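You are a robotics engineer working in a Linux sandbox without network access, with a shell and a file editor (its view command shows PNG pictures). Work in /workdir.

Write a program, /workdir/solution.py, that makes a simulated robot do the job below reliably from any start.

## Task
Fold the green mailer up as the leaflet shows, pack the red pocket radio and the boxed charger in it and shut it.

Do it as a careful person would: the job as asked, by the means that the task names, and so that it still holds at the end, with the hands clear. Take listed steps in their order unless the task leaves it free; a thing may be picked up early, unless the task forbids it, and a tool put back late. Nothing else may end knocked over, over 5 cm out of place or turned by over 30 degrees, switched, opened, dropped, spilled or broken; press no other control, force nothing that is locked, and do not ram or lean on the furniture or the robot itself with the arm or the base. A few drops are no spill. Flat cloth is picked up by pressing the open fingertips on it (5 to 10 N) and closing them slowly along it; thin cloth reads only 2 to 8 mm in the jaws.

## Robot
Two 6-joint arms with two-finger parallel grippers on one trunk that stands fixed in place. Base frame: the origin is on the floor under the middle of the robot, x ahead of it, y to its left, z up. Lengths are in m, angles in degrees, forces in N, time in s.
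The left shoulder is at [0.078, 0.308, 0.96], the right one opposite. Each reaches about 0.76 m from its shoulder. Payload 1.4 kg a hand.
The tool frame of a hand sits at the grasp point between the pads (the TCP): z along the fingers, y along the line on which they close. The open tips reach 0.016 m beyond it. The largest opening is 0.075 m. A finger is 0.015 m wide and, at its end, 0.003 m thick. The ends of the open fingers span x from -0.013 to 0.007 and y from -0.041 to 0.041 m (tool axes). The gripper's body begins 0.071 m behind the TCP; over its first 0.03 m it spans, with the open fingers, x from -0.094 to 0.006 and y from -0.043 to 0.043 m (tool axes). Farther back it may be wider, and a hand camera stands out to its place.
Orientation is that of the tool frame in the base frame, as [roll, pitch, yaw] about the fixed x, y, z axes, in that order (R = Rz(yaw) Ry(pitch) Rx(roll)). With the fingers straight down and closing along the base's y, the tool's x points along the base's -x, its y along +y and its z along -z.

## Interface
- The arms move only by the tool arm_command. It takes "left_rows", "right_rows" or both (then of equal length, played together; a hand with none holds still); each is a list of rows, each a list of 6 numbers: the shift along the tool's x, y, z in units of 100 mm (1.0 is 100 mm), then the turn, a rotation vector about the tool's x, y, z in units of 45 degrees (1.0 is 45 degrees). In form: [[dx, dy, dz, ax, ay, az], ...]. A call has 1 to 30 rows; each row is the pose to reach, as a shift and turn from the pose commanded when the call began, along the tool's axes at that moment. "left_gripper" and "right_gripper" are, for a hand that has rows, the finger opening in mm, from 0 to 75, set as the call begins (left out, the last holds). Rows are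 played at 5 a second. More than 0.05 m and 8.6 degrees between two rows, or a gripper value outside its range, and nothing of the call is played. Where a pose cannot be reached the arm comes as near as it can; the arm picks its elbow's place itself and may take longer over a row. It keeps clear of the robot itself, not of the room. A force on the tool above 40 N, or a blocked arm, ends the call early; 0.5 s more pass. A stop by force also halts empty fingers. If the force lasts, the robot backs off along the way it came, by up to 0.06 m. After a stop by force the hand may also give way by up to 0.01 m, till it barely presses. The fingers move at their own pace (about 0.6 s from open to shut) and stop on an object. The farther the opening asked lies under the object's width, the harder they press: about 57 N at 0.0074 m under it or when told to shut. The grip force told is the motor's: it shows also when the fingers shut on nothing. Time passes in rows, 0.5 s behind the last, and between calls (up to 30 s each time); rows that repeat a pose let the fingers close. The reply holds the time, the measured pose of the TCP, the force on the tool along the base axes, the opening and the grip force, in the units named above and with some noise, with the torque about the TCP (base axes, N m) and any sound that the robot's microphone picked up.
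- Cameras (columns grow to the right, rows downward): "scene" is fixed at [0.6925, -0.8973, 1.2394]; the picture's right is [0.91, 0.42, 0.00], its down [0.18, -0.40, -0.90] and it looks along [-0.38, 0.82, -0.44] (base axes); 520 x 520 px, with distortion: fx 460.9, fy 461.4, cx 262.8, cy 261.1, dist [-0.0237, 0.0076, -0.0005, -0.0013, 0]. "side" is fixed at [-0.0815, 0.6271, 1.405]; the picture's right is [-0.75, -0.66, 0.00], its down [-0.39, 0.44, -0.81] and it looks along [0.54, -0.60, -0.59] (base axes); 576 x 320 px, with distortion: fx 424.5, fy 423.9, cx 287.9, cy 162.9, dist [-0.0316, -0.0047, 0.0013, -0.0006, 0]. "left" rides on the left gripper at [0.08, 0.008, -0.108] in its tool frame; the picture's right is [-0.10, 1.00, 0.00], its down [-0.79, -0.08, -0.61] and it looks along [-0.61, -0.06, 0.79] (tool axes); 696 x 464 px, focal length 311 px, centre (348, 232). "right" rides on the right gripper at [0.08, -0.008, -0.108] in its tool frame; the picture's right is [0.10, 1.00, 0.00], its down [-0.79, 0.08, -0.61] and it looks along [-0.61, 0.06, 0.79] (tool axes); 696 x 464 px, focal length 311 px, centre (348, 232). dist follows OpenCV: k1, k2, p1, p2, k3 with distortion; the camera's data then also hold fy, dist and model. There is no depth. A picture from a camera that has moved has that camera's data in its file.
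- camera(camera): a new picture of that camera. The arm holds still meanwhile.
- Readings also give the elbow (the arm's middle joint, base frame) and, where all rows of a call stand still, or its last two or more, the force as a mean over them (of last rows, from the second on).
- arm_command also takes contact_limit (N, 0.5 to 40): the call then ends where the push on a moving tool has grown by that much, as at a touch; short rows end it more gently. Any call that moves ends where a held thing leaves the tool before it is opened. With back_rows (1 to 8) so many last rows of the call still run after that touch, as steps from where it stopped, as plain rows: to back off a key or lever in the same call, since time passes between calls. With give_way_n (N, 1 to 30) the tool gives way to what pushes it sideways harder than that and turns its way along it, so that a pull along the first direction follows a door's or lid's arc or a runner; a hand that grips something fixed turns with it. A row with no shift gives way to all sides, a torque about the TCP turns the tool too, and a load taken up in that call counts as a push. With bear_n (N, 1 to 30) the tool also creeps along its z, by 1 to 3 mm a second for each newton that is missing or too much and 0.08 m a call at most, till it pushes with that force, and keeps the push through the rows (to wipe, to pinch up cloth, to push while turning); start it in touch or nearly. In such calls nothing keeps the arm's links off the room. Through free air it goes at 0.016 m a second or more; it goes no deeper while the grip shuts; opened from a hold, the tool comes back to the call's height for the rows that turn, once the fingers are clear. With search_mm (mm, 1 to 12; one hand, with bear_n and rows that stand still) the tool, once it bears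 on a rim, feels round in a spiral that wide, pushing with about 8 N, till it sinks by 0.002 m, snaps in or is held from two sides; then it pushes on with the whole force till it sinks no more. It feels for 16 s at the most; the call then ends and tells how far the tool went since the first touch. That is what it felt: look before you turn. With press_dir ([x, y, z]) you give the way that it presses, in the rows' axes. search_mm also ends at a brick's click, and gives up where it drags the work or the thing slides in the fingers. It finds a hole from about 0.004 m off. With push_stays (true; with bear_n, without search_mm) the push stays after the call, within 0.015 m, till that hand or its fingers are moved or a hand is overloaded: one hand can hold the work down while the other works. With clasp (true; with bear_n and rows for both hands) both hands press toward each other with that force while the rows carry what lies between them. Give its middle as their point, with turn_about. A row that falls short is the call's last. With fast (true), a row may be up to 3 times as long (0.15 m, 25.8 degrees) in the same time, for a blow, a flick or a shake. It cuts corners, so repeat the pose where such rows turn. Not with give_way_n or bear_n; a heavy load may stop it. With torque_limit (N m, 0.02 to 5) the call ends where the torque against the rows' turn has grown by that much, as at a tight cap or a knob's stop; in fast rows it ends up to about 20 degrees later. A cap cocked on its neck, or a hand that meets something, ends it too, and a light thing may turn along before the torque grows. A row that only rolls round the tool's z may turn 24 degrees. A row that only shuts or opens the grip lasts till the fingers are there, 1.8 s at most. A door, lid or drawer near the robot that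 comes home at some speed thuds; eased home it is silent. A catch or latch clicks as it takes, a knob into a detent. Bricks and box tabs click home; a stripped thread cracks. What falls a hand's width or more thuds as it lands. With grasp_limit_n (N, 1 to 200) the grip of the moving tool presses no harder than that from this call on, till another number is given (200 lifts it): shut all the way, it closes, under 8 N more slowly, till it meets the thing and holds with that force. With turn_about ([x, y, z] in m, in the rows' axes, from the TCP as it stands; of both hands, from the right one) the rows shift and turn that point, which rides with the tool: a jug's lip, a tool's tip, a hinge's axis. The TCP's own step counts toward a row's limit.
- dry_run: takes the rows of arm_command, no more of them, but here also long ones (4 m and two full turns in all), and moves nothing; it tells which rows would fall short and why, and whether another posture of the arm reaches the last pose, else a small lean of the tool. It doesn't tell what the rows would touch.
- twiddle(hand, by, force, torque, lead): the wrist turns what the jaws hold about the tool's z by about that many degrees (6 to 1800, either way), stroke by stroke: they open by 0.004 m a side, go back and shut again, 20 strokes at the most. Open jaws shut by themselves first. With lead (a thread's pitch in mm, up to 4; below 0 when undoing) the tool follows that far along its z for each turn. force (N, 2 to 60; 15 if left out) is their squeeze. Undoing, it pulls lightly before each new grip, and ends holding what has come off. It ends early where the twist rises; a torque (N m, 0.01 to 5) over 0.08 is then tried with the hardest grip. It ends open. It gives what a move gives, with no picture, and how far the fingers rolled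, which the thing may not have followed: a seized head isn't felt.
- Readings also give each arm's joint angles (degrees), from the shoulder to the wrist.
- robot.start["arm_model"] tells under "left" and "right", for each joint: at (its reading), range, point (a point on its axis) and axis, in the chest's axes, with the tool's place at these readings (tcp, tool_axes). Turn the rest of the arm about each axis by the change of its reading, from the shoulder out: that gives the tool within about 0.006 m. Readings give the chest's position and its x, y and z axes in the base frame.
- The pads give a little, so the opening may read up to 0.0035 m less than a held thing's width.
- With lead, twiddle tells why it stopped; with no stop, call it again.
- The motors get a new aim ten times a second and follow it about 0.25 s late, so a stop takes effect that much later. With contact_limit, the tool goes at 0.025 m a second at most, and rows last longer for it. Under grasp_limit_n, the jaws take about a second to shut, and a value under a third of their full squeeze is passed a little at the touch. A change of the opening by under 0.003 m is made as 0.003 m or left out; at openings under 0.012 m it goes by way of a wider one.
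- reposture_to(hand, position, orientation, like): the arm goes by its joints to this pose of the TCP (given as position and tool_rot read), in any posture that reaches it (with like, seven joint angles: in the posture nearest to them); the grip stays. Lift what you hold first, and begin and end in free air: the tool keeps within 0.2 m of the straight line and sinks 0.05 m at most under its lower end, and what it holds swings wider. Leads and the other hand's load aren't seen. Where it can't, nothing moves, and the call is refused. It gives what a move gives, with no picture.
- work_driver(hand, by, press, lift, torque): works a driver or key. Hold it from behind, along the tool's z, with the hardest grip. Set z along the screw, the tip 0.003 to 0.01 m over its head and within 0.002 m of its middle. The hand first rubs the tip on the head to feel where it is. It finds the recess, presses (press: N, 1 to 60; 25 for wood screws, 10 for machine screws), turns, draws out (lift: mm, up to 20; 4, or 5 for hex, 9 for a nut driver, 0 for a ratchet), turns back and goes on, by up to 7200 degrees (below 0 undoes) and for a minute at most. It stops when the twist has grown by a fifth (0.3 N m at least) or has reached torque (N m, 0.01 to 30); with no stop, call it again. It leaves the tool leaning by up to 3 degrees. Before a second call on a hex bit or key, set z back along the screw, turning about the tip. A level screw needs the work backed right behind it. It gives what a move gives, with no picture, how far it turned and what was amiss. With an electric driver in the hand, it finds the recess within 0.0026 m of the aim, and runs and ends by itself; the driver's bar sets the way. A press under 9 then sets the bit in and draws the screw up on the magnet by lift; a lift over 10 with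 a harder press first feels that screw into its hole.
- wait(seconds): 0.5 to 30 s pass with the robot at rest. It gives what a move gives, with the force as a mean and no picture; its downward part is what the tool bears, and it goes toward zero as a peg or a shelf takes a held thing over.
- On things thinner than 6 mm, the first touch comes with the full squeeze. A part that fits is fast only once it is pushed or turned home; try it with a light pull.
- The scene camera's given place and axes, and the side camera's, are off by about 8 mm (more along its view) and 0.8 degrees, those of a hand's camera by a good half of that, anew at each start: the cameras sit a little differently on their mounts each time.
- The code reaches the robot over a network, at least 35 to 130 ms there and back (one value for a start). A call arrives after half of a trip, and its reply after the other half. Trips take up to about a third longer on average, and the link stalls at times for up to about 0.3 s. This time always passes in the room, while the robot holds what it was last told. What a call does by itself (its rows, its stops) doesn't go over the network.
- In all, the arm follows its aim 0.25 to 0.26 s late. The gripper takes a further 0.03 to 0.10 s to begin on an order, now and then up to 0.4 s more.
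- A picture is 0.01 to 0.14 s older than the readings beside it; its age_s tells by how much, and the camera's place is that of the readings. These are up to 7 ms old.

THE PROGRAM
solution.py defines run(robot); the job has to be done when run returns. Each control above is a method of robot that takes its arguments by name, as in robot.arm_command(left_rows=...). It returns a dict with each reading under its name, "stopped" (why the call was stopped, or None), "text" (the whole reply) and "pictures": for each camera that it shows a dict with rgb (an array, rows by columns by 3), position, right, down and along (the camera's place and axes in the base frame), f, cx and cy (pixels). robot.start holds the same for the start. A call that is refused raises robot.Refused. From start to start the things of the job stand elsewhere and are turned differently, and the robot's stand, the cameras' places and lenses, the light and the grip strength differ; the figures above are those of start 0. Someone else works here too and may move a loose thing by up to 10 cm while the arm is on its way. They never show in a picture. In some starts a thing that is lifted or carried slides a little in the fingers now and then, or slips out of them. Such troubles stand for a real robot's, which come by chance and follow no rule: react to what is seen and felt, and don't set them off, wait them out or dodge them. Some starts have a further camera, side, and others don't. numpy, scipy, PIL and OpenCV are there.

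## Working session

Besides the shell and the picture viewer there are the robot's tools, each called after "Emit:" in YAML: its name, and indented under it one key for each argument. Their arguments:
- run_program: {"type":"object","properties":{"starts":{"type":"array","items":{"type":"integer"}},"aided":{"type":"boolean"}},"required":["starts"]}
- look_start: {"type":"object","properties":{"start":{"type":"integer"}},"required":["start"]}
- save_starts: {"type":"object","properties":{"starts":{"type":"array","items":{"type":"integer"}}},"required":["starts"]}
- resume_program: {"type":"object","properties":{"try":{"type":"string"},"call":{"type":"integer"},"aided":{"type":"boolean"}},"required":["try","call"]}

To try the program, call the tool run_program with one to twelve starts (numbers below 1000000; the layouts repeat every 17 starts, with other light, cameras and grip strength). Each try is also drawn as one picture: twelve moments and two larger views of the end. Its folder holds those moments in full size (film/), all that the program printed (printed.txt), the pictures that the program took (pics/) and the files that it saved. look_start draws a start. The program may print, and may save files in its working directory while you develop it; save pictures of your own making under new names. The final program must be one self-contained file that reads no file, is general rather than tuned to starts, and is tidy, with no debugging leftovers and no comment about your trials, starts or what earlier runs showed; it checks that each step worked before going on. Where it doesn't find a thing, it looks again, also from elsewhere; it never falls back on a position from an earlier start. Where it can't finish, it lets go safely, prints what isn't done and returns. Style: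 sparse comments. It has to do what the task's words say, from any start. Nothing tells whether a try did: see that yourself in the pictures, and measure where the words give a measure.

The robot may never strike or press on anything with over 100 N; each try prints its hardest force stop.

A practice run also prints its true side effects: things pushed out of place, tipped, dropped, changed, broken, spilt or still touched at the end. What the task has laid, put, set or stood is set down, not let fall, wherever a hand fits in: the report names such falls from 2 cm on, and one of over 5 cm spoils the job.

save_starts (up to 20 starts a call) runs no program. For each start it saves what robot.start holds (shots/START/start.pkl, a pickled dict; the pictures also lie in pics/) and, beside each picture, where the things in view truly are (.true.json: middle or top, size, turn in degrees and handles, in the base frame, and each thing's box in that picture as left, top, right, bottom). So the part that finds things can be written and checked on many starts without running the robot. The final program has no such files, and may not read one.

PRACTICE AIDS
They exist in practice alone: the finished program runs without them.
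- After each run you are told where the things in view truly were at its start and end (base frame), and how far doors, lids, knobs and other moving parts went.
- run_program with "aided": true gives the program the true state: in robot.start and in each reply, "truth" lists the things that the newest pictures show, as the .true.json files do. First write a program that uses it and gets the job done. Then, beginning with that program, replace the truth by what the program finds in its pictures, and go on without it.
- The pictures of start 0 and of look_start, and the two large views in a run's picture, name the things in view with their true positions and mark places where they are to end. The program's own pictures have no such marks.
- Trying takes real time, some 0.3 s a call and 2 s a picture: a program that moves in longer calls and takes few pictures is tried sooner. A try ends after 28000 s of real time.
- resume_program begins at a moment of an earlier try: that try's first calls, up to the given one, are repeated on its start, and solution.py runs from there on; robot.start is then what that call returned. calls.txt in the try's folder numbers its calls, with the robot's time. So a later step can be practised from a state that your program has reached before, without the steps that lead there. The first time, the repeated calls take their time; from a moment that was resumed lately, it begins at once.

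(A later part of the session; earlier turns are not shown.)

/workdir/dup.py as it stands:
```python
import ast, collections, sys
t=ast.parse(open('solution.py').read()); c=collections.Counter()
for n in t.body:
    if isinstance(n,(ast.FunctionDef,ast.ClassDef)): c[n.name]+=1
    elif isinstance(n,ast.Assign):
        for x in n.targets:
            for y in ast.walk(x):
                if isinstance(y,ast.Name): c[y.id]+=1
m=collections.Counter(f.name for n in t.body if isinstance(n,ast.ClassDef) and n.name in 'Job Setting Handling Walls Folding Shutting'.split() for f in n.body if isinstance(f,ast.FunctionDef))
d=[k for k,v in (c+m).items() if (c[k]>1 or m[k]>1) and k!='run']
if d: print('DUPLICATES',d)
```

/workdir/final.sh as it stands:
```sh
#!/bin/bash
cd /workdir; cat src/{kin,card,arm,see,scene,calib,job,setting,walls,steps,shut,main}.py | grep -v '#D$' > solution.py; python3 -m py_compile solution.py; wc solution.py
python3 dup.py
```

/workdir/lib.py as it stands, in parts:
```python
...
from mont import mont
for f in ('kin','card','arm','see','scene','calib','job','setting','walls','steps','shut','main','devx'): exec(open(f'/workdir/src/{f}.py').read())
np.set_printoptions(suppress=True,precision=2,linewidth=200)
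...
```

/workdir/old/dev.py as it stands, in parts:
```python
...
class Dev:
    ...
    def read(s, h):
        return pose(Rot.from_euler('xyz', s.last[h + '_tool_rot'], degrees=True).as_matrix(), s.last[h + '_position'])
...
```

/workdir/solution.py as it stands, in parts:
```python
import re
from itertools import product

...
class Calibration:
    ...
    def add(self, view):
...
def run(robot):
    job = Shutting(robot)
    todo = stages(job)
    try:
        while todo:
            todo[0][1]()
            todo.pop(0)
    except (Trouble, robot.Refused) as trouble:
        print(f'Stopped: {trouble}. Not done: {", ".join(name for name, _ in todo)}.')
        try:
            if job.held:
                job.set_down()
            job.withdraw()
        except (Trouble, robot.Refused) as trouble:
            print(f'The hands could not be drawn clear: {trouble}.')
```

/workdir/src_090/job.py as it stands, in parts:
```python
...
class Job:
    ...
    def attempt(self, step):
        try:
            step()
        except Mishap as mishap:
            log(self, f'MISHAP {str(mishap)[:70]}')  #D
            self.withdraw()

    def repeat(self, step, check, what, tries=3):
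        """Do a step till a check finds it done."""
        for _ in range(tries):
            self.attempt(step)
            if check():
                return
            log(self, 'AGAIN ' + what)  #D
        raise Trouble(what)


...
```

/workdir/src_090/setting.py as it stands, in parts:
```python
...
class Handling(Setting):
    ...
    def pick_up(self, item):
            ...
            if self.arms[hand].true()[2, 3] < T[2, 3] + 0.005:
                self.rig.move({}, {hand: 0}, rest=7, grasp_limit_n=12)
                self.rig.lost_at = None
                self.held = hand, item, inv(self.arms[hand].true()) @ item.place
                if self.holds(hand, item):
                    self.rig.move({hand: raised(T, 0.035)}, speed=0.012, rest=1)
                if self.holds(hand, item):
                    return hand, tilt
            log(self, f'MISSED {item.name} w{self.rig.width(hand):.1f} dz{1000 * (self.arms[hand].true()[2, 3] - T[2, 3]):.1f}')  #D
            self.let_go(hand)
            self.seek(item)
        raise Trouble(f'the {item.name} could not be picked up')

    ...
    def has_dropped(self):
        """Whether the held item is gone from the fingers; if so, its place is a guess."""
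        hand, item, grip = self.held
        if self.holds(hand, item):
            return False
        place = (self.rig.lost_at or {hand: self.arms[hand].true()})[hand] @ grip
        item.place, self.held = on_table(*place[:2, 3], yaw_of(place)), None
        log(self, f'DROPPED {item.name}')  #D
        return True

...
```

View /workdir/tmp/m.png

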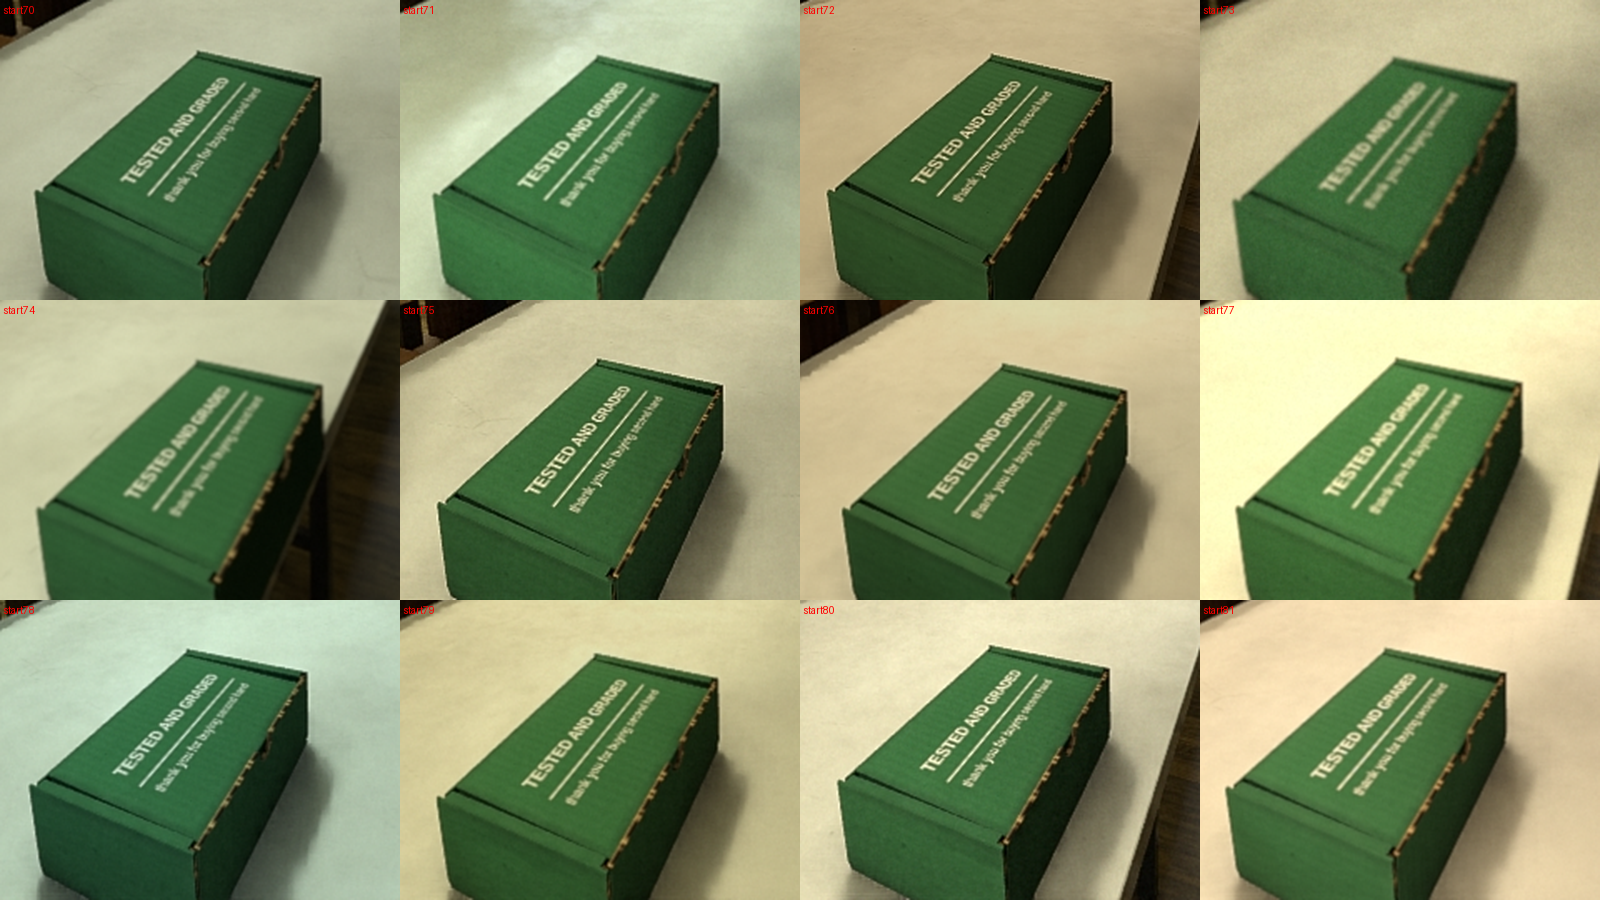

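```bash
cd /workdir && cat src/scene.py src/calib.py
```

```text
def cell_of(points):
    index = np.round((np.asarray(points)[..., :2] - GRID[0, 0, :2]) / CELL).astype(int)
    return tuple(np.moveaxis(np.clip(index, 0, np.array(GRID.shape[:2]) - 1), -1, 0))


def footprint(polygons):
    mask = np.zeros(GRID.shape[:2], np.uint8)
    for pts in polygons:
        cv2.fillPoly(mask, [np.stack(cell_of(pts)[::-1], -1).astype(np.int32)], 1)
    return mask > 0


def distance_from(mask):
    return CELL * cv2.distanceTransform((~mask).astype(np.uint8), cv2.DIST_L2, 5)


class Table:
    """The edges of the top: of the cells that have the colour found round the blank."""

    def __init__(self, views, mailer):
        blank, votes = distance_from(footprint(mailer.corners())), 0
        for view in views:
            rgb = cv2.GaussianBlur(view.rgb.astype(np.float32), (0, 0), 1)
            rgb = np.stack([from_above(view, rgb[..., k]) for k in range(3)], -1)
            sample = (blank < 0.15) & (from_above(view, view.plain) > 0.9)
            if sample.sum() > 200:
                ratio = np.log((rgb + 1) / np.median(rgb[sample], 0))
                votes = votes + ((np.ptp(ratio, axis=-1) < 0.09) & (np.abs(ratio[..., 1]) < 0.6))
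        labels = label(cv2.morphologyEx((votes >= 2).astype(np.uint8), cv2.MORPH_OPEN, np.ones((3, 3), np.uint8)) | (blank < 0.02))[0]
        top = labels == labels[cell_of(mailer.place[:3, 3])]
        x, y = GRID[:, 0, 0], GRID[0, :, 1]
        self.near = np.percentile(x[top.argmax(0)][top.any(0)], 35)
        gaps = ~top[:, top.any(0)] & (x[:, None] > self.near + 0.3) | (x[:, None] > 1.0)
        self.far = np.percentile(x[gaps.argmax(0)], 70)
        band = top[(x > self.near + 0.02) & (x < self.near + 0.3) & top.any(1)]
        self.right, self.left = np.percentile(y[band.argmax(1)], 60), np.percentile(y[::-1][band[:, ::-1].argmax(1)], 50)

    def margin(self, points):
        x, y = points[..., 0], points[..., 1]
        return np.min([x - self.near, self.far - x, y - self.right, self.left - y], 0)


class Stand:
    """The leaflet's stand, placed by the right end of its foot."""
    WIDTH, DEPTH, HEIGHT = 0.42, 0.193, 0.265
    ROWS = (0.042, 0.054, 0.026, 1.0), (0.119, 0.035, 0.028, 0.5), (0.19, 0.045, 0.02, 0.5)

    def __init__(self, x, y, yaw):
        self.place = on_table(x, y, yaw)

    def sides(self, extra):
        """The slope and the two ends, grown by some extra."""
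        end = vec((-extra, 0, 0), (self.DEPTH, 0, 0), (self.DEPTH, 0, self.HEIGHT + extra))
        right, left = (apply(self.place, end + (0, y, 0)) for y in (-extra, self.WIDTH + extra))
        return [right, left, np.array([right[0], right[2], left[2], left[0]])]

    def clearance(self, points):
        x, y, z = np.moveaxis(apply(inv(self.place), points), -1, 0)
        ahead = (z * self.DEPTH - x * self.HEIGHT) / np.hypot(self.DEPTH, self.HEIGHT)
        sides = np.stack([ahead, x - self.DEPTH, -y, y - self.WIDTH, z - self.HEIGHT])
        return np.linalg.norm(np.maximum(sides, 0), axis=0) + np.minimum(sides.max(0), 0)


def find_stand(views, mailer):
    """The slope on which the pictures show the leaflet's three rows of three green figures, or None."""
    step = 0.005
    along, up = np.meshgrid(np.arange(-0.7, 0.7, step), np.arange(0.005, 0.23, step), indexing='ij')
    slope = np.stack([up * Stand.DEPTH / Stand.HEIGHT, along, up], -1)
    figures = np.zeros((round(Stand.WIDTH / step), up.shape[1]), np.float32)
    for middle, (height, half_width, half_height, weight) in product((0.078, 0.21, 0.344), Stand.ROWS):
        inside = (np.abs(along - along[0, 0] - middle) < half_width) & (np.abs(up - height) < half_height)
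        figures += weight * inside[:len(figures)]
    figures -= figures.mean()
    marks = []
    for view in views:
        free = cv2.dilate(view.silhouette(mailer), np.ones((15, 15), np.uint8)) == 0
        if (view.green & free).sum() > 800:
            marks.append((view, cv2.GaussianBlur((view.green & free).astype(np.float32) - 0.5 * view.plain, (0, 0), 2)))

    def likeness(x, yaw):
        pts = apply(on_table(x, 0.25, yaw), slope)
        shown = sum(view.sample(image, view.project(pts)) for view, image in marks)
        scores = cv2.matchTemplate(shown.astype(np.float32), figures, cv2.TM_CCORR)[:, 0] / np.sum(figures ** 2)
        return scores.max(), x, yaw, along[scores.argmax(), 0]

    best = 0.0, 0.6, 0.0, 0.0
    for xs, yaws in ((np.arange(-0.26, 0.2, 0.02), range(-24, 25, 8)), (np.arange(-0.016, 0.017, 0.004), np.arange(-6, 7, 1.5))):
        best = max((likeness(best[1] + dx, best[2] + d) for dx, d in product(xs, yaws) if marks), default=best)
    score, x, yaw, first = best
    globals()['STAND_SCORE'] = score  #D
    return Stand(*apply(on_table(x, 0.25, yaw), (0, first, 0))[:2], yaw) if score > 0.5 else None


def evened(rgb, step):
    """A patch with its shaded parts brightened; step is a pixel's size."""
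    light = cv2.dilate(rgb.mean(-1), np.ones((int(0.012 / step) + 1,) * 2, np.uint8))
    return rgb * np.maximum(1, 170 / (cv2.GaussianBlur(light, (0, 0), 0.01 / step) + 8))[..., None]


def shades(rgb):
    """Brightness and two hues, free of the light's strength and cast but for a constant."""
    r, g, b = cv2.split(np.log(rgb + 25.0))
    return cv2.merge([(r + g + b) / 3, r - g, b - g])


def correlation(patch, drawing, part):
    """For each place in a patch, how like a part of the drawing it is."""
    weights = part / part.sum()
    drawing = drawing - np.tensordot(weights, drawing, 2)
    spread = cv2.filter2D((patch * patch).sum(-1), -1, weights) - (cv2.filter2D(patch, -1, weights) ** 2).sum(-1) + 0.004
    overlap = sum(cv2.filter2D(patch[..., k], -1, weights * drawing[..., k]) for k in range(3))
    return overlap / np.sqrt(spread * np.sum(weights[..., None] * drawing ** 2))


class Item:
    """A small box on the table: its size in mm, its hue, a rough drawing of its top, and its place with x along its length."""
    LIKENESS, SHADED, BLUR = 0.67, 0.56, 0.0018

    def __init__(self, name, size, hue, parts, drawing):
        self.name, self.size, self.hue, self.place = name, vec(*size), vec(*hue), None
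        self.top, self.parts = np.zeros((size[1], size[0], 3), np.float32), np.zeros((len(parts), size[1], size[0]), np.float32)
        for x0, y0, x1, y1, colour in drawing:
            self.top[y0:y1, x0:x1] = colour
        for part, (x0, y0, x1, y1) in zip(self.parts, parts):
            part[y0:y1, x0:x1] = 1

    def match(self, views, near, span, step, yaws):
        """The best likeness to the top's parts near a point, in the mean of two views, and its place."""
        size = tuple(2 * round(n / step / 2000 - 0.5) + 1 for n in self.size[:2])
        drawing = shades(cv2.resize(cv2.GaussianBlur(self.top, (0, 0), 1000 * self.BLUR), size, interpolation=cv2.INTER_AREA))
        half, parts = int((span + 0.06) / step), [cv2.resize(part, size, interpolation=cv2.INTER_AREA) for part in self.parts]
        line = np.arange(-half, half + 1) * step
        pts = np.stack(np.meshgrid(line, line, [0]), -1)[:, :, 0] + near
        patches = [shades(evened(view.flattened(pts, self.BLUR), step)) for view in views]
        inside, best = np.hypot(*np.meshgrid(line, line)) < span, (-1.0, 0, 0, 0)
        for yaw in yaws:
            turned = [cv2.warpAffine(patch, cv2.getRotationMatrix2D((half, half), yaw, 1), patch.shape[:2]) for patch in patches]
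            scores = [np.mean([correlation(patch, drawing, part) for part in parts], 0) for patch in turned]
            score = np.sort(scores, 0)[-2:].mean(0) * inside
            i, j = np.unravel_index(score.argmax(), score.shape)
            best = max(best, (score[i, j], yaw, line[j], line[i]))
        return best[0], pose(turn(UP, best[1]), near) @ pose(p=(*best[2:], 0))

    def best_match(self, views, below, span):
        rough = self.match(views, below + mm(0, 0, self.size[2]), span, 0.003, range(0, 360, 12))[1]
        return self.match(views, rough[:3, 3], 0.009, 0.001, yaw_of(rough) + np.arange(-10, 11, 2))

    def corners(self, place):
        return apply(place, vec((1, 1, 0), (-1, 1, 0), (-1, -1, 0), (1, -1, 0)) * self.size / 2000)

    def apart(self, distance, place):
        """The least value of a map of distances under the item at a place."""
        corners = self.corners(place)
        return distance[cell_of((corners[:, None] + corners) / 2)].min()

    def coloured(self, view, height):
        """Cells near small spots of the item's hue."""
        bright = view.rgb.max(-1)
        mask = (shades(view.rgb.astype(np.float32))[..., 1:] @ self.hue > 1) & (bright > min(70, np.percentile(bright, 80) / 3))
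        spots = from_above(view, cv2.blur(mask.astype(np.float32), (3, 3)), height)
        _, labels, boxes, _ = cv2.connectedComponentsWithStats((spots > 0.05).astype(np.uint8))
        return cv2.GaussianBlur(spots * (boxes[:, 2:4].max(1) < 0.17 / CELL)[labels], (0, 0), 4)

    def find(self, views, region):
        """Seek the item on the table, where it was and at the spots of its hue in a region; tells whether it is seen."""
        height = self.size[2] / 1000
        marks = [self.coloured(view, height) for view in views]
        votes, best = np.sum(marks, 0) * region, self.LIKENESS
        guesses = [] if self.place is None else [(views, vec(*self.place[:2, 3], TABLE), 0.02)]
        while len(guesses) < 5 and votes.max() > 0.03:
            cell = np.unravel_index(votes.argmax(), votes.shape)
            guesses.append(([view for view, mark in zip(views, marks) if mark[cell] > 0.2 * votes[cell] / len(views)], GRID[cell], 0.07))
            votes = votes * (np.linalg.norm(GRID - GRID[cell], axis=-1) > 0.09)
        self.scores = []  #D
        for showing, near, span in guesses:
            likeness, top = self.best_match(showing, near, span)
            self.scores.append(round(float(likeness), 2))  #D
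            if likeness > best and region[cell_of(top[:3, 3])]:
                best, self.place = likeness, on_table(*top[:2, 3], yaw_of(top))
        return best > self.LIKENESS


def job_items():
    red, blue, light, grey, dark = (175, 70, 60), (45, 75, 125), (205, 205, 205), (155, 155, 158), (65, 65, 60)
    return [Item('radio', (98, 56, 18), (2, 0), [(1, 1, 97, 55), (46, 6, 92, 50)],
                 [(0, 0, 98, 56, red), (3, 3, 95, 53, light), (10, 10, 45, 46, (188, 188, 188)), (52, 9, 86, 15, grey),
                  (49, 33, 89, 46, dark), (55, 20, 65, 29, dark), (75, 20, 85, 29, dark)]),
            Item('charger', (75, 48, 17), (-5, 5), [(3, 3, 72, 45), (5, 3, 70, 28)],
                 [(0, 0, 75, 48, light), (0, 32, 75, 48, blue), (7, 36, 68, 45, (126, 139, 164)), (17, 7, 56, 23, grey)])]


HAND_HULL = np.array([(x, s * y, z) for s in (1, -1) for x, y, z in (
    (0, 41, 16), (-80, 60, -60), (6, 60, -60), (-94, 60, -100), (6, 60, -100), (105, 30, -95), (105, 30, -140),
    (-80, 35, -200), (-10, 35, -200))]) / 1000
CAMERA = mm(80, 0, -108)
HULL_POINTS = (HAND_HULL[:, None] + HAND_HULL).reshape(-1, 3) / 2
HULL_PLANES = ConvexHull(HAND_HULL).equations
PARKED = {hand: pose(slanted(0, 10, 180), (0.27, 0.43 * SIDE[hand], 0.93)) for hand in HANDS}


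def viewing(target, R, distance):
    """Tool pose whose camera has the target just beyond the fingertips."""
    return pose(R, target - R @ (distance * unit((-0.48, 0, 0.87)) + CAMERA))


def aloft(T):
    """Whether the hand is well above the near part of the table and clear of the robot's beam."""
    x, _, z = apply(T, HAND_HULL).T
    return z.min() > TABLE + 0.08 and np.all((x > 0.16) | (z > 0.98)) and np.all(x < 0.37 + 0.6 * (z - TABLE))


def varied_views(arm, target, count, known):
    """Safe poses that show the target, with joint angles as unlike each other and the known ones as can be."""
    rng, s, pool = np.random.default_rng(len(known)), SIDE[arm.hand], []
    for _ in range(1500):
        R = slanted(s * rng.uniform(-170, 60), rng.uniform(0, 55), 180 + s * rng.uniform(-140, 50))
        T = viewing(target + rng.uniform(-0.05, 0.05, 3) * (1, 1, 0), R, rng.uniform(0.24, 0.42))
        if (R @ unit((-0.48, 0, 0.87)))[2] < -0.68 and s * apply(T, HAND_HULL)[:, 1].min() > -0.3 and aloft(T) \
                and margin(arm.hand, T) > 6:
            pool.append((inverse(arm.hand, T), T))
    chosen, known, last = [], list(known) or [inverse(arm.hand, PARKED[arm.hand])], PARKED[arm.hand]
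    while pool and len(chosen) < count:
        spread = [min(np.linalg.norm((q - k) * (1.5, 1.5, 1.5, 1, 1, 0.6)) for k in known) for q, _ in pool]
        q, T = pool.pop(int(np.argmax(spread)))
        way = [blend(A, T, t) for A in (last, PARKED[arm.hand]) for t in np.linspace(0.1, 0.9, 7)]
        if all(aloft(W) and margin(arm.hand, W) > 2 for W in way):
            chosen.append(T)
            known.append(q)
            last = T
    return chosen


class Calibration:
    """Finds the arms' and hand cameras' errors from pictures of the flat blank."""
    DOUBT = vec(1.2, 1, 1, 3, 3, 3, 0.3, 0.6, 0.05, 8, 4, 2.5, 0.5, 0.5, 0.5, 4, 4, 4, 0.1, 0.1)

    def __init__(self, rig):
        self.rig, self.places, self.sights, self.corners = rig, [], [], {}
        self.errors = np.zeros((2, len(self.DOUBT)))
        self.views = []

    def survey(self, place, count):
        """Take pictures of the blank where it lies now; gives its exact place, or None if it was moved meanwhile."""
        self.rig.move(PARKED, speed=0.042, spin=7.5, rest=2)
        before, earlier = self.rig.look('scene'), len(self.sights)
        self.places.append(place)
        self.views = []
        for hand, arm in self.rig.arms.items():
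            known = [s[1] for s in self.sights if s[0] == hand]
            good = 0
            for T in varied_views(arm, apply(place, mm(0, 50, 0)), 2 * count + 2, known):
                self.rig.move({hand: T}, {hand: 75}, speed=0.042, spin=7.5, rest=2)
                good += self.add(self.rig.look(hand))
                if good == count:
                    break
            self.rig.move({hand: PARKED[hand]}, speed=0.042, spin=7.5, rest=2)
            if good + len(known) < 3:
                raise Trouble(f'the {hand} camera did not get a clear view of the blank')
        if green_has_moved(before, self.rig.look('scene')):
            del self.sights[earlier:], self.places[-1]
            return None
        for hand, arm in self.rig.arms.items():
            own = [v for v in self.views if v.camera == hand]
            if hand not in self.corners and (uv := finger_corners(own, arm.stated_mount)) is not None:
                self.corners[hand] = own[0], uv
        self.solve()
        for view in self.views:
            self.rig.locate(view)
        return self.places[-1]

    def add(self, view):
        self.views.append(view)
        place = self.places[-1]
        weights = register(view, Mailer(place))
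        if weights is None:
            place = find_blank([view])[0]
            weights = register(view, Mailer(place))
        if weights is None:
            return False
        q = inverse(view.camera, view.tool)
        self.sights.append((view.camera, q, weight_torques(view.camera, q), len(self.places) - 1,
                            inv(view.pose) @ place, weights))
        return True

    def solve(self):
        """Fit the errors, leaving out any measurement that is at odds with the rest."""
        def unpack(x):
            errors = x[:self.errors.size].reshape(2, -1)
            moved = [P @ nudge((0, 0, d[0], d[1], d[2], 0)) for P, d in zip(self.places, x[errors.size:].reshape(-1, 3))]
            for arm, e in zip(self.rig.arms.values(), errors):
                shoulder = pose(p=joint_lines(arm.hand)[0][0])
                arm.offsets, arm.base = e[:6], shoulder @ nudge(e[6:12]) @ inv(shoulder)
                arm.mount = arm.stated_mount @ nudge(e[12:18])
                arm.flex = FLEX + vec(0, 0, 0, e[18], e[19], 0)
            return errors, moved

        def misses(x):
            errors, places = unpack(x)
            out = []
            for hand, q, torques, epoch, seen, weights in self.sights:
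                arm = self.rig.arms[hand]
                D = seen @ inv(places[epoch]) @ arm.base @ forward(hand, q + arm.offsets + arm.flex * torques)[0] @ arm.mount
                out.append(weights @ np.r_[np.degrees(cv2.Rodrigues(D[:3, :3])[0].ravel()), 1000 * D[:3, 3]])
            for hand, (view, uv) in self.corners.items():
                out.append((view.project(FINGER_CORNERS, self.rig.arms[hand].mount) - uv).ravel() / 0.4)
            return [(errors / self.DOUBT).ravel(), *out]

        x = np.r_[self.errors.ravel(), np.zeros(3 * len(self.places))]
        for options in ({'max_nfev': 6}, {'max_nfev': 8, 'loss': 'soft_l1', 'f_scale': 2.0}):
            x = least_squares(lambda x: np.concatenate(misses(x)), x, **options).x
        sizes = [np.abs(miss).max() for miss in misses(x)[1:]]
        self.residual = np.concatenate(misses(x))  #D
        if max(sizes) < 8:
            self.errors, self.places = unpack(x)
            return
        worst = int(np.argmax(sizes))
        print('OUTLIER', worst, len(self.sights), max(sizes))  #D
        if worst < len(self.sights):
            del self.sights[worst]
        else:
            del self.corners[list(self.corners)[worst - len(self.sights)]]
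        self.solve()
```

```bash
cd /workdir && cat src/walls.py src/steps.py
```

```text
class Walls(Handling):
    """The front and back walls are folded with the lid to the robot's right: the left hand is at the front, the right at the lid."""
    FRONT, BACK = Arc(20, -51.4, -90), Arc(0, 51.4, 90)

    def under(self, hand, angle, reach, tilt, force=0.0):
        arc = self.FRONT if hand == 'left' else self.BACK
        return self.leaning(hand, *arc.push(slanted(arc.inward, tilt, 0), angle, reach, force))

    def stand_off(self, inside=False):
        """Hold both hands clear, the right one behind the lid or over the base."""
        right = self.at(slanted(180, 15, 0), 40, -40, 110) if inside else self.at(slanted(-90, 22, 0), 10, 215, 170)
        self.travel({'left': self.at(slanted(105, 24, 0), 5, -185, 135), 'right': right}, 75)

    def break_creases(self):
        """Bend the blank at the back wall's foot, then at the front wall's, so that fingers fit under both."""
        self.pin('right', slanted(-90, 45, 0), 20, 75, 20)
        if self.mailer.folds['back'] < 6:
            self.lift_edge('left', Arc(20, 51.4, -90), 160.8, slanted(90, 5, 0),
                           ((0, 10, 0), (7, 10.1, 0), (15, 10.3, -0.2), (24, 10.1, -1.8), (33, 9.7, -3.3), (44, 9.1, -5)))
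        self.rig.move({'left': [self.at(slanted(90, 30, 0), 20, -135, 70), self.under('left', 6, 85, 58)]}, {'left': 0})
        self.rig.move({'left': [self.under('left', 4, reach, 58) for reach in (70, 46)]}, speed=0.015)
        self.unpin('right', 0.06)
        self.pin('right', slanted(-90, 30, 0), 20, 5, 20, above=70)
        self.rig.move({'left': [self.under('left', angle, 48, 58, force) for angle, force in ((15, 5), (30, 6), (45, 5))]}, speed=0.008, rest=1)
        self.rig.move({'left': [self.under('left', 20, 48, 58), self.under('left', 15, 80, 58), self.at(slanted(90, 56, 0), 0, -110, 60)]})
        self.unpin('right', 0.10)
        self.mailer = self.mailer.changed({'front': 18, 'base': 10, 'back': 0})

    def back_wall(self):
        go = lambda *steps, speed=0.008: self.rig.move({'right': [self.under('right', *step) for step in steps]}, speed=speed, rest=1)
        self.pin('left', slanted(90, 55, 0), 0, -25, 18, above=45)
        low = np.clip(self.mailer.folds['back'] - 9, 4, 8)
        self.rig.move({'right': [self.at(slanted(-90, 30, 0), 0, 275, 140), self.under('right', low + 3, 245, 58)]}, {'right': 0})
        go((low, 228, 58), (low, 185, 58), speed=0.03)
        go((15, 180, 65, 1), (30, 150, 72, 1.5), (45, 100, 70, 2.5), speed=0.012)
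        go((60, 60, 62, 4), (75, 46, 55, 5), (90, 46, 45, 5))
        go((110, 46, 30, 5), (135, 46, 20, 5))
        T = self.arms['left'].true()
        self.rig.move({'left': [T, raised(T, 0.005), self.at(slanted(90, 55, 0), 0, -110, 32), self.at(slanted(90, 50, 0), 0, -200, 50)]})
        for step in ((148, 45, 10, 10), (155, 45, 5, 15), (158, 45, 5, 20)):
            go(step)
        go((145, 46, 10, 5), (120, 46, 25, 2), (90, 46, 45), (60, 60, 50), (50, 150, 35), speed=0.02)
        self.mailer = self.mailer.changed({'back': 80, 'left back ear': -8, 'right back ear': -8})

    def front_wall(self):
        over, R = slanted(180, 22, 0), slanted(90, 57, 0)
        self.rig.move({'right': [self.at(over, 0, 150 if self.tip_at('right')[1] > 60 else -15, 235), self.at(over, -20, -15, 235)]})
        self.pin('right', slanted(240, 10, 0), -22, 10, 20, above=150)
        self.rig.move({'left': [self.at(slanted(90, 45, 0), 22, -135, 50), self.under('left', 6, 80, 58)]}, {'left': 0})
        self.rig.move({'left': self.under('left', 6, 46, 58)}, speed=0.015)
        self.sweep('left', [self.FRONT.push(R, angle, 48, min(6, angle / 7)) for angle in (20, 35, 50, 65, 80, 95, 110, 122, 134)])
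        self.sweep('left', [self.FRONT.push(R, angle, 48, force) for angle, force in ((143, 10), (148, 15), (150, 16))])
        self.rig.move({'left': [self.under('left', *step) for step in ((135, 46, 52, 3), (100, 46, 55, 1), (60, 55, 50), (55, 120, 40))]}, speed=0.02)
        self.unpin('right', 0.10)
        self.rig.move({'right': self.at(slanted(180, 15, 0), 20, -25, 110)})
        self.mailer = self.mailer.changed({'front': 80, 'left front ear': -8, 'right front ear': -8})

    def carry(self, way):
        """Draw the mailer over the table by its front wall."""
        point, _ = self.spot('front', {}, 30, -79)
        R = turn((1, 0, 0), 90 - self.mailer.folds['front']) @ slanted(180, 18, 0)
        self.travel({'right': self.at(R, *(point - 70 * R[:, 2])), 'left': PARKED['left']}, 30)
        self.rig.move({'right': self.at(R, *point)}, speed=0.02)
        self.clamp('right', 20)
        grip = inv(self.mailer.place) @ self.arms['right'].true()
        self.rig.move({'right': [place @ grip for place in way]}, spin=5, rest=2)
        place = self.arms['right'].true() @ inv(grip)
        self.mailer = self.mailer.changed(place=on_table(*place[:2, 3], yaw_of(place)))
        self.rig.move({}, {'right': 30}, rest=3, grasp_limit_n=200)
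        self.rig.move({'right': self.at(R, *(point - 70 * R[:, 2]))})

    def walls_reach(self, least, doubt, inside=False):
        self.stand_off(inside)
        doubts = {'base': 6, 'lid': 6} | dict.fromkeys(least, doubt)
        if not self.observe(doubts):
            self.overlook(doubts)
            self.stand_off(inside)
        self.mailer = self.mailer.changed({'base': 0, 'back': self.mailer.folds['base'] + self.mailer.folds['back']})
        return all(self.mailer.folds[name] >= angle for name, angle in least.items())

    def stand_walls(self):
        self.stand_off()
        self.repeat(self.break_creases, lambda: self.walls_reach({'front': 8, 'back': 6}, 10), 'the creases of the front and back walls do not bend')
        self.repeat(self.back_wall, lambda: self.walls_reach({'back': 68}, 20), 'the back wall does not stay up')
        self.repeat(self.front_wall, lambda: self.walls_reach({'front': 66}, 20, True), 'the front wall does not stay up')
        self.attempt(lambda: self.carry(self.turning_way()))
        self.check_place(0.015, 5)

    def work_at(self, place):
        self.home = place
        self.check_place(0.012, 4)

    def check_place(self, shift=0.025, angle=7, **viewpoint):
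        """Look at the mailer, and draw it back to its working place if it has strayed."""
        for _ in range(4):
            self.overlook(**viewpoint)
            if np.all(np.less(gap(self.mailer.place, self.home), (shift, angle))):
                return
            turned = abs(wrap(yaw_of(self.mailer.place) - yaw_of(self.home))) > 45
            way = self.turning_way()[3:] if turned else [blend(self.mailer.place, self.home, s) for s in (0.33, 0.67, 1)]
            self.attempt(lambda: self.carry(way))
        raise Trouble('the mailer cannot be brought to where both hands reach it')


def sideways(hand, tilt, lean):
    """Tool axes for a side wall: closing across it, tilted in toward the box and leaning away from the lid."""
    return sided(hand, 180, tilt, 270) @ turn((0, 1, 0), -lean)


class Folding(Walls):
    def ear(self, hand, wall):
        s, name = -SIDE[hand], f'{hand} {wall} ear'
        if wall == 'back':
            start = 166 if hand == 'right' else 150
            way, holds = 1, [(start, 50, start + 92), (150, 50, 242), (140, 48, 230), (125, 45, 215)]
        else:
            way, holds = -1, [(176, 52, 267), (169, 52, 261), (165, 52, 258), (163, 51, 256)]

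        def step(angle, force):
            *hold, y = [np.interp(angle, (0, 35, 90, 140), column) for column in (*zip(*holds), (60, 64, 70, 64))]
            point, normal = self.spot(name, {name: angle}, s * 127, way * y)
            return sided(hand, *hold), np.maximum(point - 6 * normal, (-np.inf, -np.inf, 8)), force * normal

        R, behind = step(0, 0)[0], 80 + 25 / np.tan(np.radians(max(45, self.mailer.folds[wall])))
        aside = self.at(R, s * 170, way * 55, 85)
        self.rig.move({hand: [aside, self.at(R, s * 157, way * behind, 35), self.at(R, s * 153, way * behind, 15)]}, {hand: 0})
        self.rig.move({hand: [self.at(R, s * x, way * behind, 9) for x in (150, 126)]}, speed=0.012)
        self.sweep(hand, [step(*a) for a in ((0, 2), (20, 3), (40, 2.5), (65, 2), (90, 2), (115, 2), (140, 2))])
        self.rig.move({hand: self.leaning(hand, *step(160, 1.5))}, speed=0.008, rest=1)
        self.mailer = self.mailer.changed({name: 85})
        self.rig.move({hand: [self.leaning(hand, *step(angle, 0)) for angle in (140, 115, 90, 60)] + [aside]}, speed=0.02)

    def press_up(self, hand, wall):
        """Stand a wall up again that has been leant back."""
        s = -SIDE[hand]
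        arc = Arc(s * 82, 51.4, 90) if wall == 'back' else Arc(s * 65, -51.4, -90)
        R = sided(hand, 182, 60, 272) if wall == 'back' else sided(hand, 135, 34, 325)
        aside = pose(p=self.mailer.place[:3, :3] @ mm(s * 90, 0, 20))
        first = self.leaning(hand, *arc.push(R, 42, 42))
        self.rig.move({hand: [aside @ first, first]}, {hand: 0})
        self.rig.move({hand: [self.leaning(hand, *arc.push(R, a, 38, f)) for a, f in ((70, 1), (92, 4))]}, speed=0.008, rest=2)
        self.rig.move({hand: [first, aside @ first]}, speed=0.02)

    def side(self, hand):
        s, outward = -SIDE[hand], 90 + 90 * SIDE[hand]
        self.pin_base(other(hand))
        if self.spot(f'{hand} inner', {}, s * 214, 0)[0][2] < 14:
            self.lift_edge(hand, Arc(s * 154.5, -22, outward), 59.5, sideways(hand, 7, 5),
                           ((0, 10, 0), (8, 10, 1.3), (16, 10, 1.5), (24, 9, 1.5), (34, 7.5, 1), (48, 6, 0)))
        self.crease_top(hand)
        self.stand_by(other(hand))

    def side_bent(self, hand):
        self.check_place(doubts={f'{hand} outer': 12, f'{hand} top': 20, f'{hand} inner': 5})
        outer, top = (self.mailer.folds[f'{hand} {part}'] for part in ('outer', 'top'))
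        if outer > 18 and outer + top > 62:
            return True
        self.retire(*HANDS)
        return False

    def crease_top(self, hand):
        """Clamp the inner wall and the strip beside it, and fold the outer wall's top crease over the fingertips."""
        s = -SIDE[hand]
        arc = Arc(s * 93.2, -30, 90 + 90 * SIDE[hand])
        R = sideways(hand, 57, 15)
        lower = pad(40, -np.sign(R[2, 1]))
        self.rig.move({hand: [self.at(R, s * 232, -30, z, lower) for z in (40, 4)]}, {hand: 40})
        self.rig.move({hand: [self.at(R, s * x, -30, z, lower) for x, z in ((185, 4), (160, 12))]}, speed=0.012)
        self.sweep(hand, [(R, arc.point(a, 59) - 1.5 * arc.up(a), 2 * arc.up(a)) for a in (22, 30)], lower)
        for opening in (24, 10):
            self.rig.move({hand: self.leaning(hand, R, arc.point(30, 59) - 1.5 * arc.up(30), 2 * arc.up(30), pad(opening, np.sign(lower[1])))},
                          {hand: opening}, speed=0.004)
        self.sweep(hand, [(R, arc.point(31, 59), 1.5 * arc.up(31))] * 2)
        self.clamp(hand, 40)

        def held(outer, wall, force):
            R = sideways(hand, 90 - wall, 15)
            return self.leaning(hand, R, arc.point(outer, 58) + 2.5 * arc.out((outer + wall) / 2 + 45), force * arc.up(outer))

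        self.stand_by(other(hand))
        self.rig.move({hand: [held(*p) for p in ((28, 50, -1), (22, 70, -2.5), (13, 96, -3), (5, 121, -3.5))]}, speed=0.008, spin=5, rest=2)
        self.rig.move({hand: [held(8, 100, -1), held(12, 75, 0)]}, speed=0.008, spin=5)
        self.pin_base(other(hand))
        self.rig.move({hand: [held(*p) for p in ((25, 80, 2.5), (45, 90, 3.5), (62, 102, 4.5))]}, speed=0.008, spin=5, rest=2)
        self.rig.move({hand: [held(50, 97, 1), held(38, 90, 0)]}, speed=0.008, spin=5)
        self.mailer = self.mailer.changed({f'{hand} outer': 30, f'{hand} top': 53})
        self.rig.move({}, {hand: 30}, rest=2)
        self.rig.move({hand: held(38, 90, 0) @ pose(p=mm(0, 0, -80))})

    def hold_walls(self, hand):
        """Draw the front and back walls upright by the two ears on this hand's side, and keep them so."""
        toward = np.clip(86 - yaw_of(self.mailer.place), 172, 183)
        s, edge, R = -SIDE[hand], mm(-28, 0, -8), sided(hand, toward, 46, toward)
        self.rig.move({hand: [self.at(R, s * 125, -12, 120, edge)]}, {hand: 50})
        self.rig.move({hand: [self.at(R, s * 98, -1, 68, edge)]}, {hand: 73})
        point = vec(s * 98, 2, 57)
        point = point + self.sweep(hand, [(R, point + 6 * UP, np.zeros(3))] * 2, edge)
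        for opening, force in ((73, 4), (73, 9), (73, 13), (63, 13), (52, 13)):
            self.rig.move({hand: self.leaning(hand, R, point, -force * UP, edge)}, {hand: opening}, speed=0.01, rest=2)
            twist = rotvec((inv(self.mailer.place) @ self.arms[hand].true())[:3, :3] @ R.T)[0]
            R = turn((1, 0, 0), np.degrees(twist)) @ R

    def roll(self, hand):
        """With one finger behind the outer wall, roll the inner wall over the ears with the other and pinch it home."""
        s, lead, clicks = -SIDE[hand], np.zeros(3), self.rig.clicks

        def jaws(tilt, lean, opening, x, z, push=0.0, down=0.0):
            R = sideways(hand, tilt, lean)
            point, tip = vec(s * (x + max(0, -tilt) * (58 - z) / 57), -12, z), pad(opening, np.sign(s * R[0, 1]))
            return point, tip, self.leaning(hand, R, point + lead, vec(-s * push, 0, -down), tip)

        def go(steps, opening, force, rest=2):
            self.rig.move({hand: [jaws(*step)[2] for step in steps]}, {hand: opening}, speed=0.008, spin=3, rest=rest, grasp_limit_n=force)

        def follow(*steps):
            for step in steps:
                go([step], step[2], 30)
                point, tip, _ = jaws(*step)
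                lag = point - self.tip_at(hand, tip)
                lead[:] = np.clip(lead + 0.6 * lag, -6, 6)
                log(self, f'roll {step} lag {lag.round()} F {np.round(self.rig.reply.get(hand + "_mean force", 0))}')  #D
            return lag

        self.rig.move({hand: [jaws(30, 10, 48, 235, 90)[2], jaws(55, 10, 48, 222, 24)[2]]}, {hand: 48})
        follow((55, 12, 48, 165, 24, 1), (54, 14, 48, 134, 26, 2), (46, 18, 48, 110, 31, 3))
        # The inner wall jams on the ears unless the outer one is upright before it goes down.
        for push in (5, 8, 11):
            if follow((43, 20, 48, 94.5, 32, push), (28, 22, 48, 94.5, 26, push - 1, 3.5))[2] > -6:
                break
        follow((19, 24, 40, 94.5, 23, 2, 3.5), (8, 26, 33, 94.5, 19, 1, 3))
        for opening in (30, 17, 30, 17):
            go([(-8 if opening > 20 else -2, 26, opening, 94.5, 18, 0, 1.5)], opening, 30)
            closing = [(tilt, 26, width, 94.5, 19) for tilt, width in ((-8, 22), (-5, 18), (-2, 13), (1, 9.5)) if width < opening]
            for force in (15, 22, 32):
                go(closing, 0, force, 5)
                closing = closing[-1:]
                if self.rig.width(hand) < 12:
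                    go([(-2, 26, 9.5, 94.5, 12, 0, 4)], 0, force, 5)
                    go([(0, 26, 9, 94.5, 12)], 9, force, 6)
                    break
            tab(self, hand, f'opened {opening} pinched {force}')  #D
            if self.rig.clicks > clicks:
                break
        self.mailer = self.mailer.changed({f'{hand} {part}': 90 for part in ('outer', 'top', 'inner', 'front ear', 'back ear')})
        self.rig.move({hand: self.at(sideways(hand, 0, 26), s * 90, -12, 14)}, {hand: 36}, rest=1, grasp_limit_n=200)
        self.rig.move({hand: [self.at(sideways(hand, 0, lean), s * 90, -14, z) for lean, z in ((26, 20), (16, 82))]}, speed=0.02)

    def seat(self, hand):
        """Lay the side of the shut fingers on the rolled wall's top and press."""
        s, R = -SIDE[hand], sideways(hand, 68, 10)
        flank = mm(-8, -9 * np.sign(R[2, 1]), -4)
        self.rig.move({hand: [self.at(sideways(hand, 30, 10), s * 110, -14, 100), self.at(R, s * 88, -12, 75, flank)]}, {hand: 0}, grasp_limit_n=200)
        self.rig.move({hand: [self.leaning(hand, R, vec(s * 88, -12, 60), -f * UP, flank) for f in (1, 14)]}, speed=0.012, spin=4, rest=1)
        rub = [self.leaning(hand, R, vec(s * 88, -12, 60), vec(f, 0, -17), flank) for f in (0, 4, -4, 4, -4, 4, -4, 0)]
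        self.rig.move({hand: rub}, speed=0.012, spin=4, rest=3)

    def pin_base(self, hand):
        self.pin(hand, sided(other(hand), 52, 27, 280), -SIDE[hand] * 33, -12, 20, above=80)

    def stand_by(self, hand):
        self.unpin(hand, max(0.01, 0.08 - self.tip_at(hand)[2] / 1000))
        self.rig.move({hand: self.at(sided(other(hand), 40, 33, 280), -SIDE[hand] * 70, -20, 90)})

    def retire(self, *hands):
        self.rig.move({hand: BENCH @ with_tip(sided(hand, 130, 20, 310), mm(-SIDE[hand] * 290, -60, 150)) for hand in hands})

    def with_base_pinned(self, hand, step, *walls):
        self.retire(*HANDS)
        self.pin_base(other(hand))
        for wall in walls:
            step(hand, wall)
        self.stand_by(other(hand))

    def stand_at(self, least, doubt):
        self.check_place(doubts={'front': 8, 'back': 8} | dict.fromkeys(least, doubt), view=self.flank_view)
        return all(self.mailer.folds[name] >= angle for name, angle in least.items())

    def fold_ears(self):
        for hand, wall in product(HANDS, ('back', 'front')):
            name = f'{hand} {wall} ear'
            self.repeat(lambda: self.with_base_pinned(hand, self.ear, wall), lambda: self.stand_at({name: 55}, 45), f'the {name} does not stay folded in')
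            self.mailer = self.mailer.changed({name: 85})
            if gap(self.home, BENCH)[1] > 1:
                self.work_at(BENCH)
        self.repeat(lambda: self.with_base_pinned('right', self.press_up, 'front', 'back'), lambda: self.stand_at({'front': 68, 'back': 68}, 10),
                    'the front and back walls lean too far out')

    def lock(self, hand):
        if hand == 'left':
            self.hold_walls('right')
            self.roll('left')
            self.unpin('right', 0.05)
            self.rig.move({'right': self.at(slanted(174, 40, 174), 130, -30, 120)})
            self.seat('left')
        else:
            self.seat('left')
            self.roll('right')
            self.seat('right')
            self.stand_by('right')
        self.stand_by('left')

    def locked(self, hand, clicks):
        """A tab that has clicked home holds its wall up."""
        parts = [f'{hand} {part}' for part in ('outer', 'top', 'inner')]
        self.check_place(doubts=dict.fromkeys(parts, 3 if self.rig.clicks > clicks else 20) | {'front': 5, 'back': 5})
        return self.rig.clicks > clicks and self.mailer.folds[parts[0]] > 80

    def lock_side(self, hand):
        self.retire(*HANDS)
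        self.repeat(lambda: self.side(hand), lambda: self.side_bent(hand), f'the {hand} side wall does not bend')
        stage(self, f'{hand}_bent')  #D
        clicks = self.rig.clicks
        self.repeat(lambda: self.lock(hand), lambda: self.locked(hand, clicks), f'the {hand} side wall does not lock')
```

```bash
cd /workdir && cp solution.py final_091.py && python3 - <<'EOF'
import re
def sub(f,a,b):
    p=f'src/{f}.py'; s=open(p).read(); assert s.count(a)==1,(f,a); open(p,'w').write(s.replace(a,b))
sub('job',"""            log(self, f'MISHAP {str(mishap)[:70]}')  #D
""","""            log(self, f'mishap {str(mishap)[:70]}')  #D
            print(f'Backing off: {mishap}')
""")
sub('job',"""            log(self, 'AGAIN ' + what)  #D
""","""            log(self, 'again ' + what)  #D
            print(f'Not yet: {what}.')
""")
sub('setting',"""            log(self, f'MISSED {item.name}""","""            print(f'The {item.name} did not stay in the fingers.')
            log(self, f'missed {item.name}""")
sub('setting',"""        log(self, f'DROPPED {item.name}')  #D
""","""        log(self, f'dropped {item.name}')  #D
        print(f'The {item.name} slipped out of the fingers.')
""")
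sub('main',"""    except (Trouble, robot.Refused) as trouble:
        print(f'Stopped""","""    except Exception as trouble:
        print(f'Stopped""")
sub('kin',"import re\n",'"""Folds the green mailer, packs the radio and the charger in it and shuts it."""\nimport re\n')
EOF
./final.sh; python3 - <<'EOF'
import ast,re
s=open('/workdir/solution.py').read(); t=ast.parse(s)
names=set()
for n in ast.walk(t):
    if isinstance(n,(ast.FunctionDef,ast.ClassDef)): names.add(n.name)
    if isinstance(n,ast.Name) and isinstance(n.ctx,ast.Store): names.add(n.id)
    if isinstance(n,ast.Attribute) and isinstance(n.ctx,ast.Store): names.add(n.attr)
    if isinstance(n,ast.alias): names.add(n.asname or n.name)
print('once:',[n for n in names if len(re.findall(r'\b'+n+r'\b',s))<2])
for f in ast.walk(t):
    if isinstance(f,ast.FunctionDef):
        loads={n.id for n in ast.walk(f) if isinstance(n,ast.Name) and isinstance(n.ctx,ast.Load)}
        st={n.id for n in ast.walk(f) if isinstance(n,ast.Name) and isinstance(n.ctx,ast.Store)}|{a.arg for a in f.args.args}
        if (u:=st-loads-{'_','self'}): print(f.name,u)
print('longest',sorted(map(len,s.split('\n')))[-12:], 'over140',sum(len(l)>140 for l in s.split('\n')))
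print([l for l in s.split('\n') if '#' in l or 'open(' in l or 'pickle' in l or 'truth' in l])
EOF
```

```text
  2062  12827 104362 solution.py
once: ['run']
longest [145, 146, 146, 147, 147, 149, 149, 150, 152, 154, 156, 162] over140 19
['        # The inner wall jams on the ears unless the outer one is upright before it goes down.']
```

```bash
cd /workdir && grep -n '.\{141,\}' src/{kin,card,arm,see,scene,calib,job,setting,walls,steps,shut,main}.py | grep -v '#D$' | cut -c1-190
```

```text
src/card.py:80:        return self.changed({name: self.folds[name] + d for name, d in zip(creases, x[3:])}, self.place @ nudge((0, 0, x[0], x[1], x[2], 0)))
src/see.py:145:    changes = [cv2.erode((a.green & b.plain).astype(np.uint8), np.ones((2, 2), np.uint8)).sum() for a, b in ((before, after), (after, before))]
src/job.py:170:        mailer = min((refine(sighting.search(self.mailer.changed(guess), doubts), views, doubts) for guess in guesses), key=sighting.mismatch)
src/setting.py:56:        self.home = max((BENCH @ pose(turn(UP, angle)) for angle in (0, 10, 17, 23)), key=lambda P: min(0.024, *self.stand.clearance(apply(P, behind_ear))))
src/setting.py:81:            if (ways @ poses[0][:3, 2]).max() < 0.13 and self.room(hand, [*poses[::4], raised(poses[0], 0.08), raised(poses[-1], 0.09)]) > 0.022:
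src/setting.py:163:        for swing, tilt, distance in ((-50, 12, 0.28), (50, 12, 0.28), (0, 22, 0.32), (0, 5, 0.3), (-25, 20, 0.36), (25, 20, 0.36), (0, 30, 0.42)):
src/setting.py:258:                if item.apart(distance, place) > 0.035 and self.table.margin(item.corners(place)).min() > 0.025 and self.grasp(item, place, tilts):
src/walls.py:26:        self.rig.move({'left': [self.under('left', angle, 48, 58, force) for angle, force in ((15, 5), (30, 6), (45, 5))]}, speed=0.008, rest=1)
src/walls.py:55:        self.rig.move({'left': [self.under('left', *step) for step in ((135, 46, 52, 3), (100, 46, 55, 1), (60, 55, 50), (55, 120, 40))]}, speed=0.02)
src/walls.py:85:        self.repeat(self.break_creases, lambda: self.walls_reach({'front': 8, 'back': 6}, 10), 'the creases of the front and back walls do not bend')
src/steps.py:69:            self.rig.move({hand: self.leaning(hand, R, arc.point(30, 59) - 1.5 * arc.up(30), 2 * arc.up(30), pad(opening, np.sign(lower[1])))},
src/steps.py:150:        self.rig.move({hand: [self.at(sideways(hand, 30, 10), s * 110, -14, 100), self.at(R, s * 88, -12, 75, flank)]}, {hand: 0}, grasp_limit_n=200)
src/steps.py:179:            self.repeat(lambda: self.with_base_pinned(hand, self.ear, wall), lambda: self.stand_at({name: 55}, 45), f'the {name} does not stay folded in')
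src/steps.py:183:        self.repeat(lambda: self.with_base_pinned('right', self.press_up, 'front', 'back'), lambda: self.stand_at({'front': 68, 'back': 68}, 10),
src/shut.py:21:        for way in (self.route(hand, beside, [abreast[:1], abreast[2:3], abreast[:1:-1]], 0.025), [self.at(R, s * 185, -35, 100), self.at(R, -s * 10, -20, 100)]):
src/shut.py:59:            self.repeat(lambda: self.bring(item, level), lambda: self.in_box(item, level), f'the {item.name} does not get into the mailer', 4)
src/shut.py:98:        self.sweep(hand, [step(*a) for a in ((0, 2), (20, 4), (40, 3.5), (65, 3), (90, 3), (115, 3), (140, 3.8), (160, 4.5), (169, 5), (171, 5))])
src/shut.py:115:            self.rig.move({'left': self.leaning('left', R, point + lead, force, tip)}, {'left': opening}, speed=0.008, spin=4, rest=1, grasp_limit_n=15)
src/shut.py:184:        self.overlook({'lid': 5, 'tuck': 6}, self.lid_view, [{'lid': lid, 'tuck': tuck} for lid, tuck in ((90, 90), (50, 58), (30, 60), (8, 50))])
```

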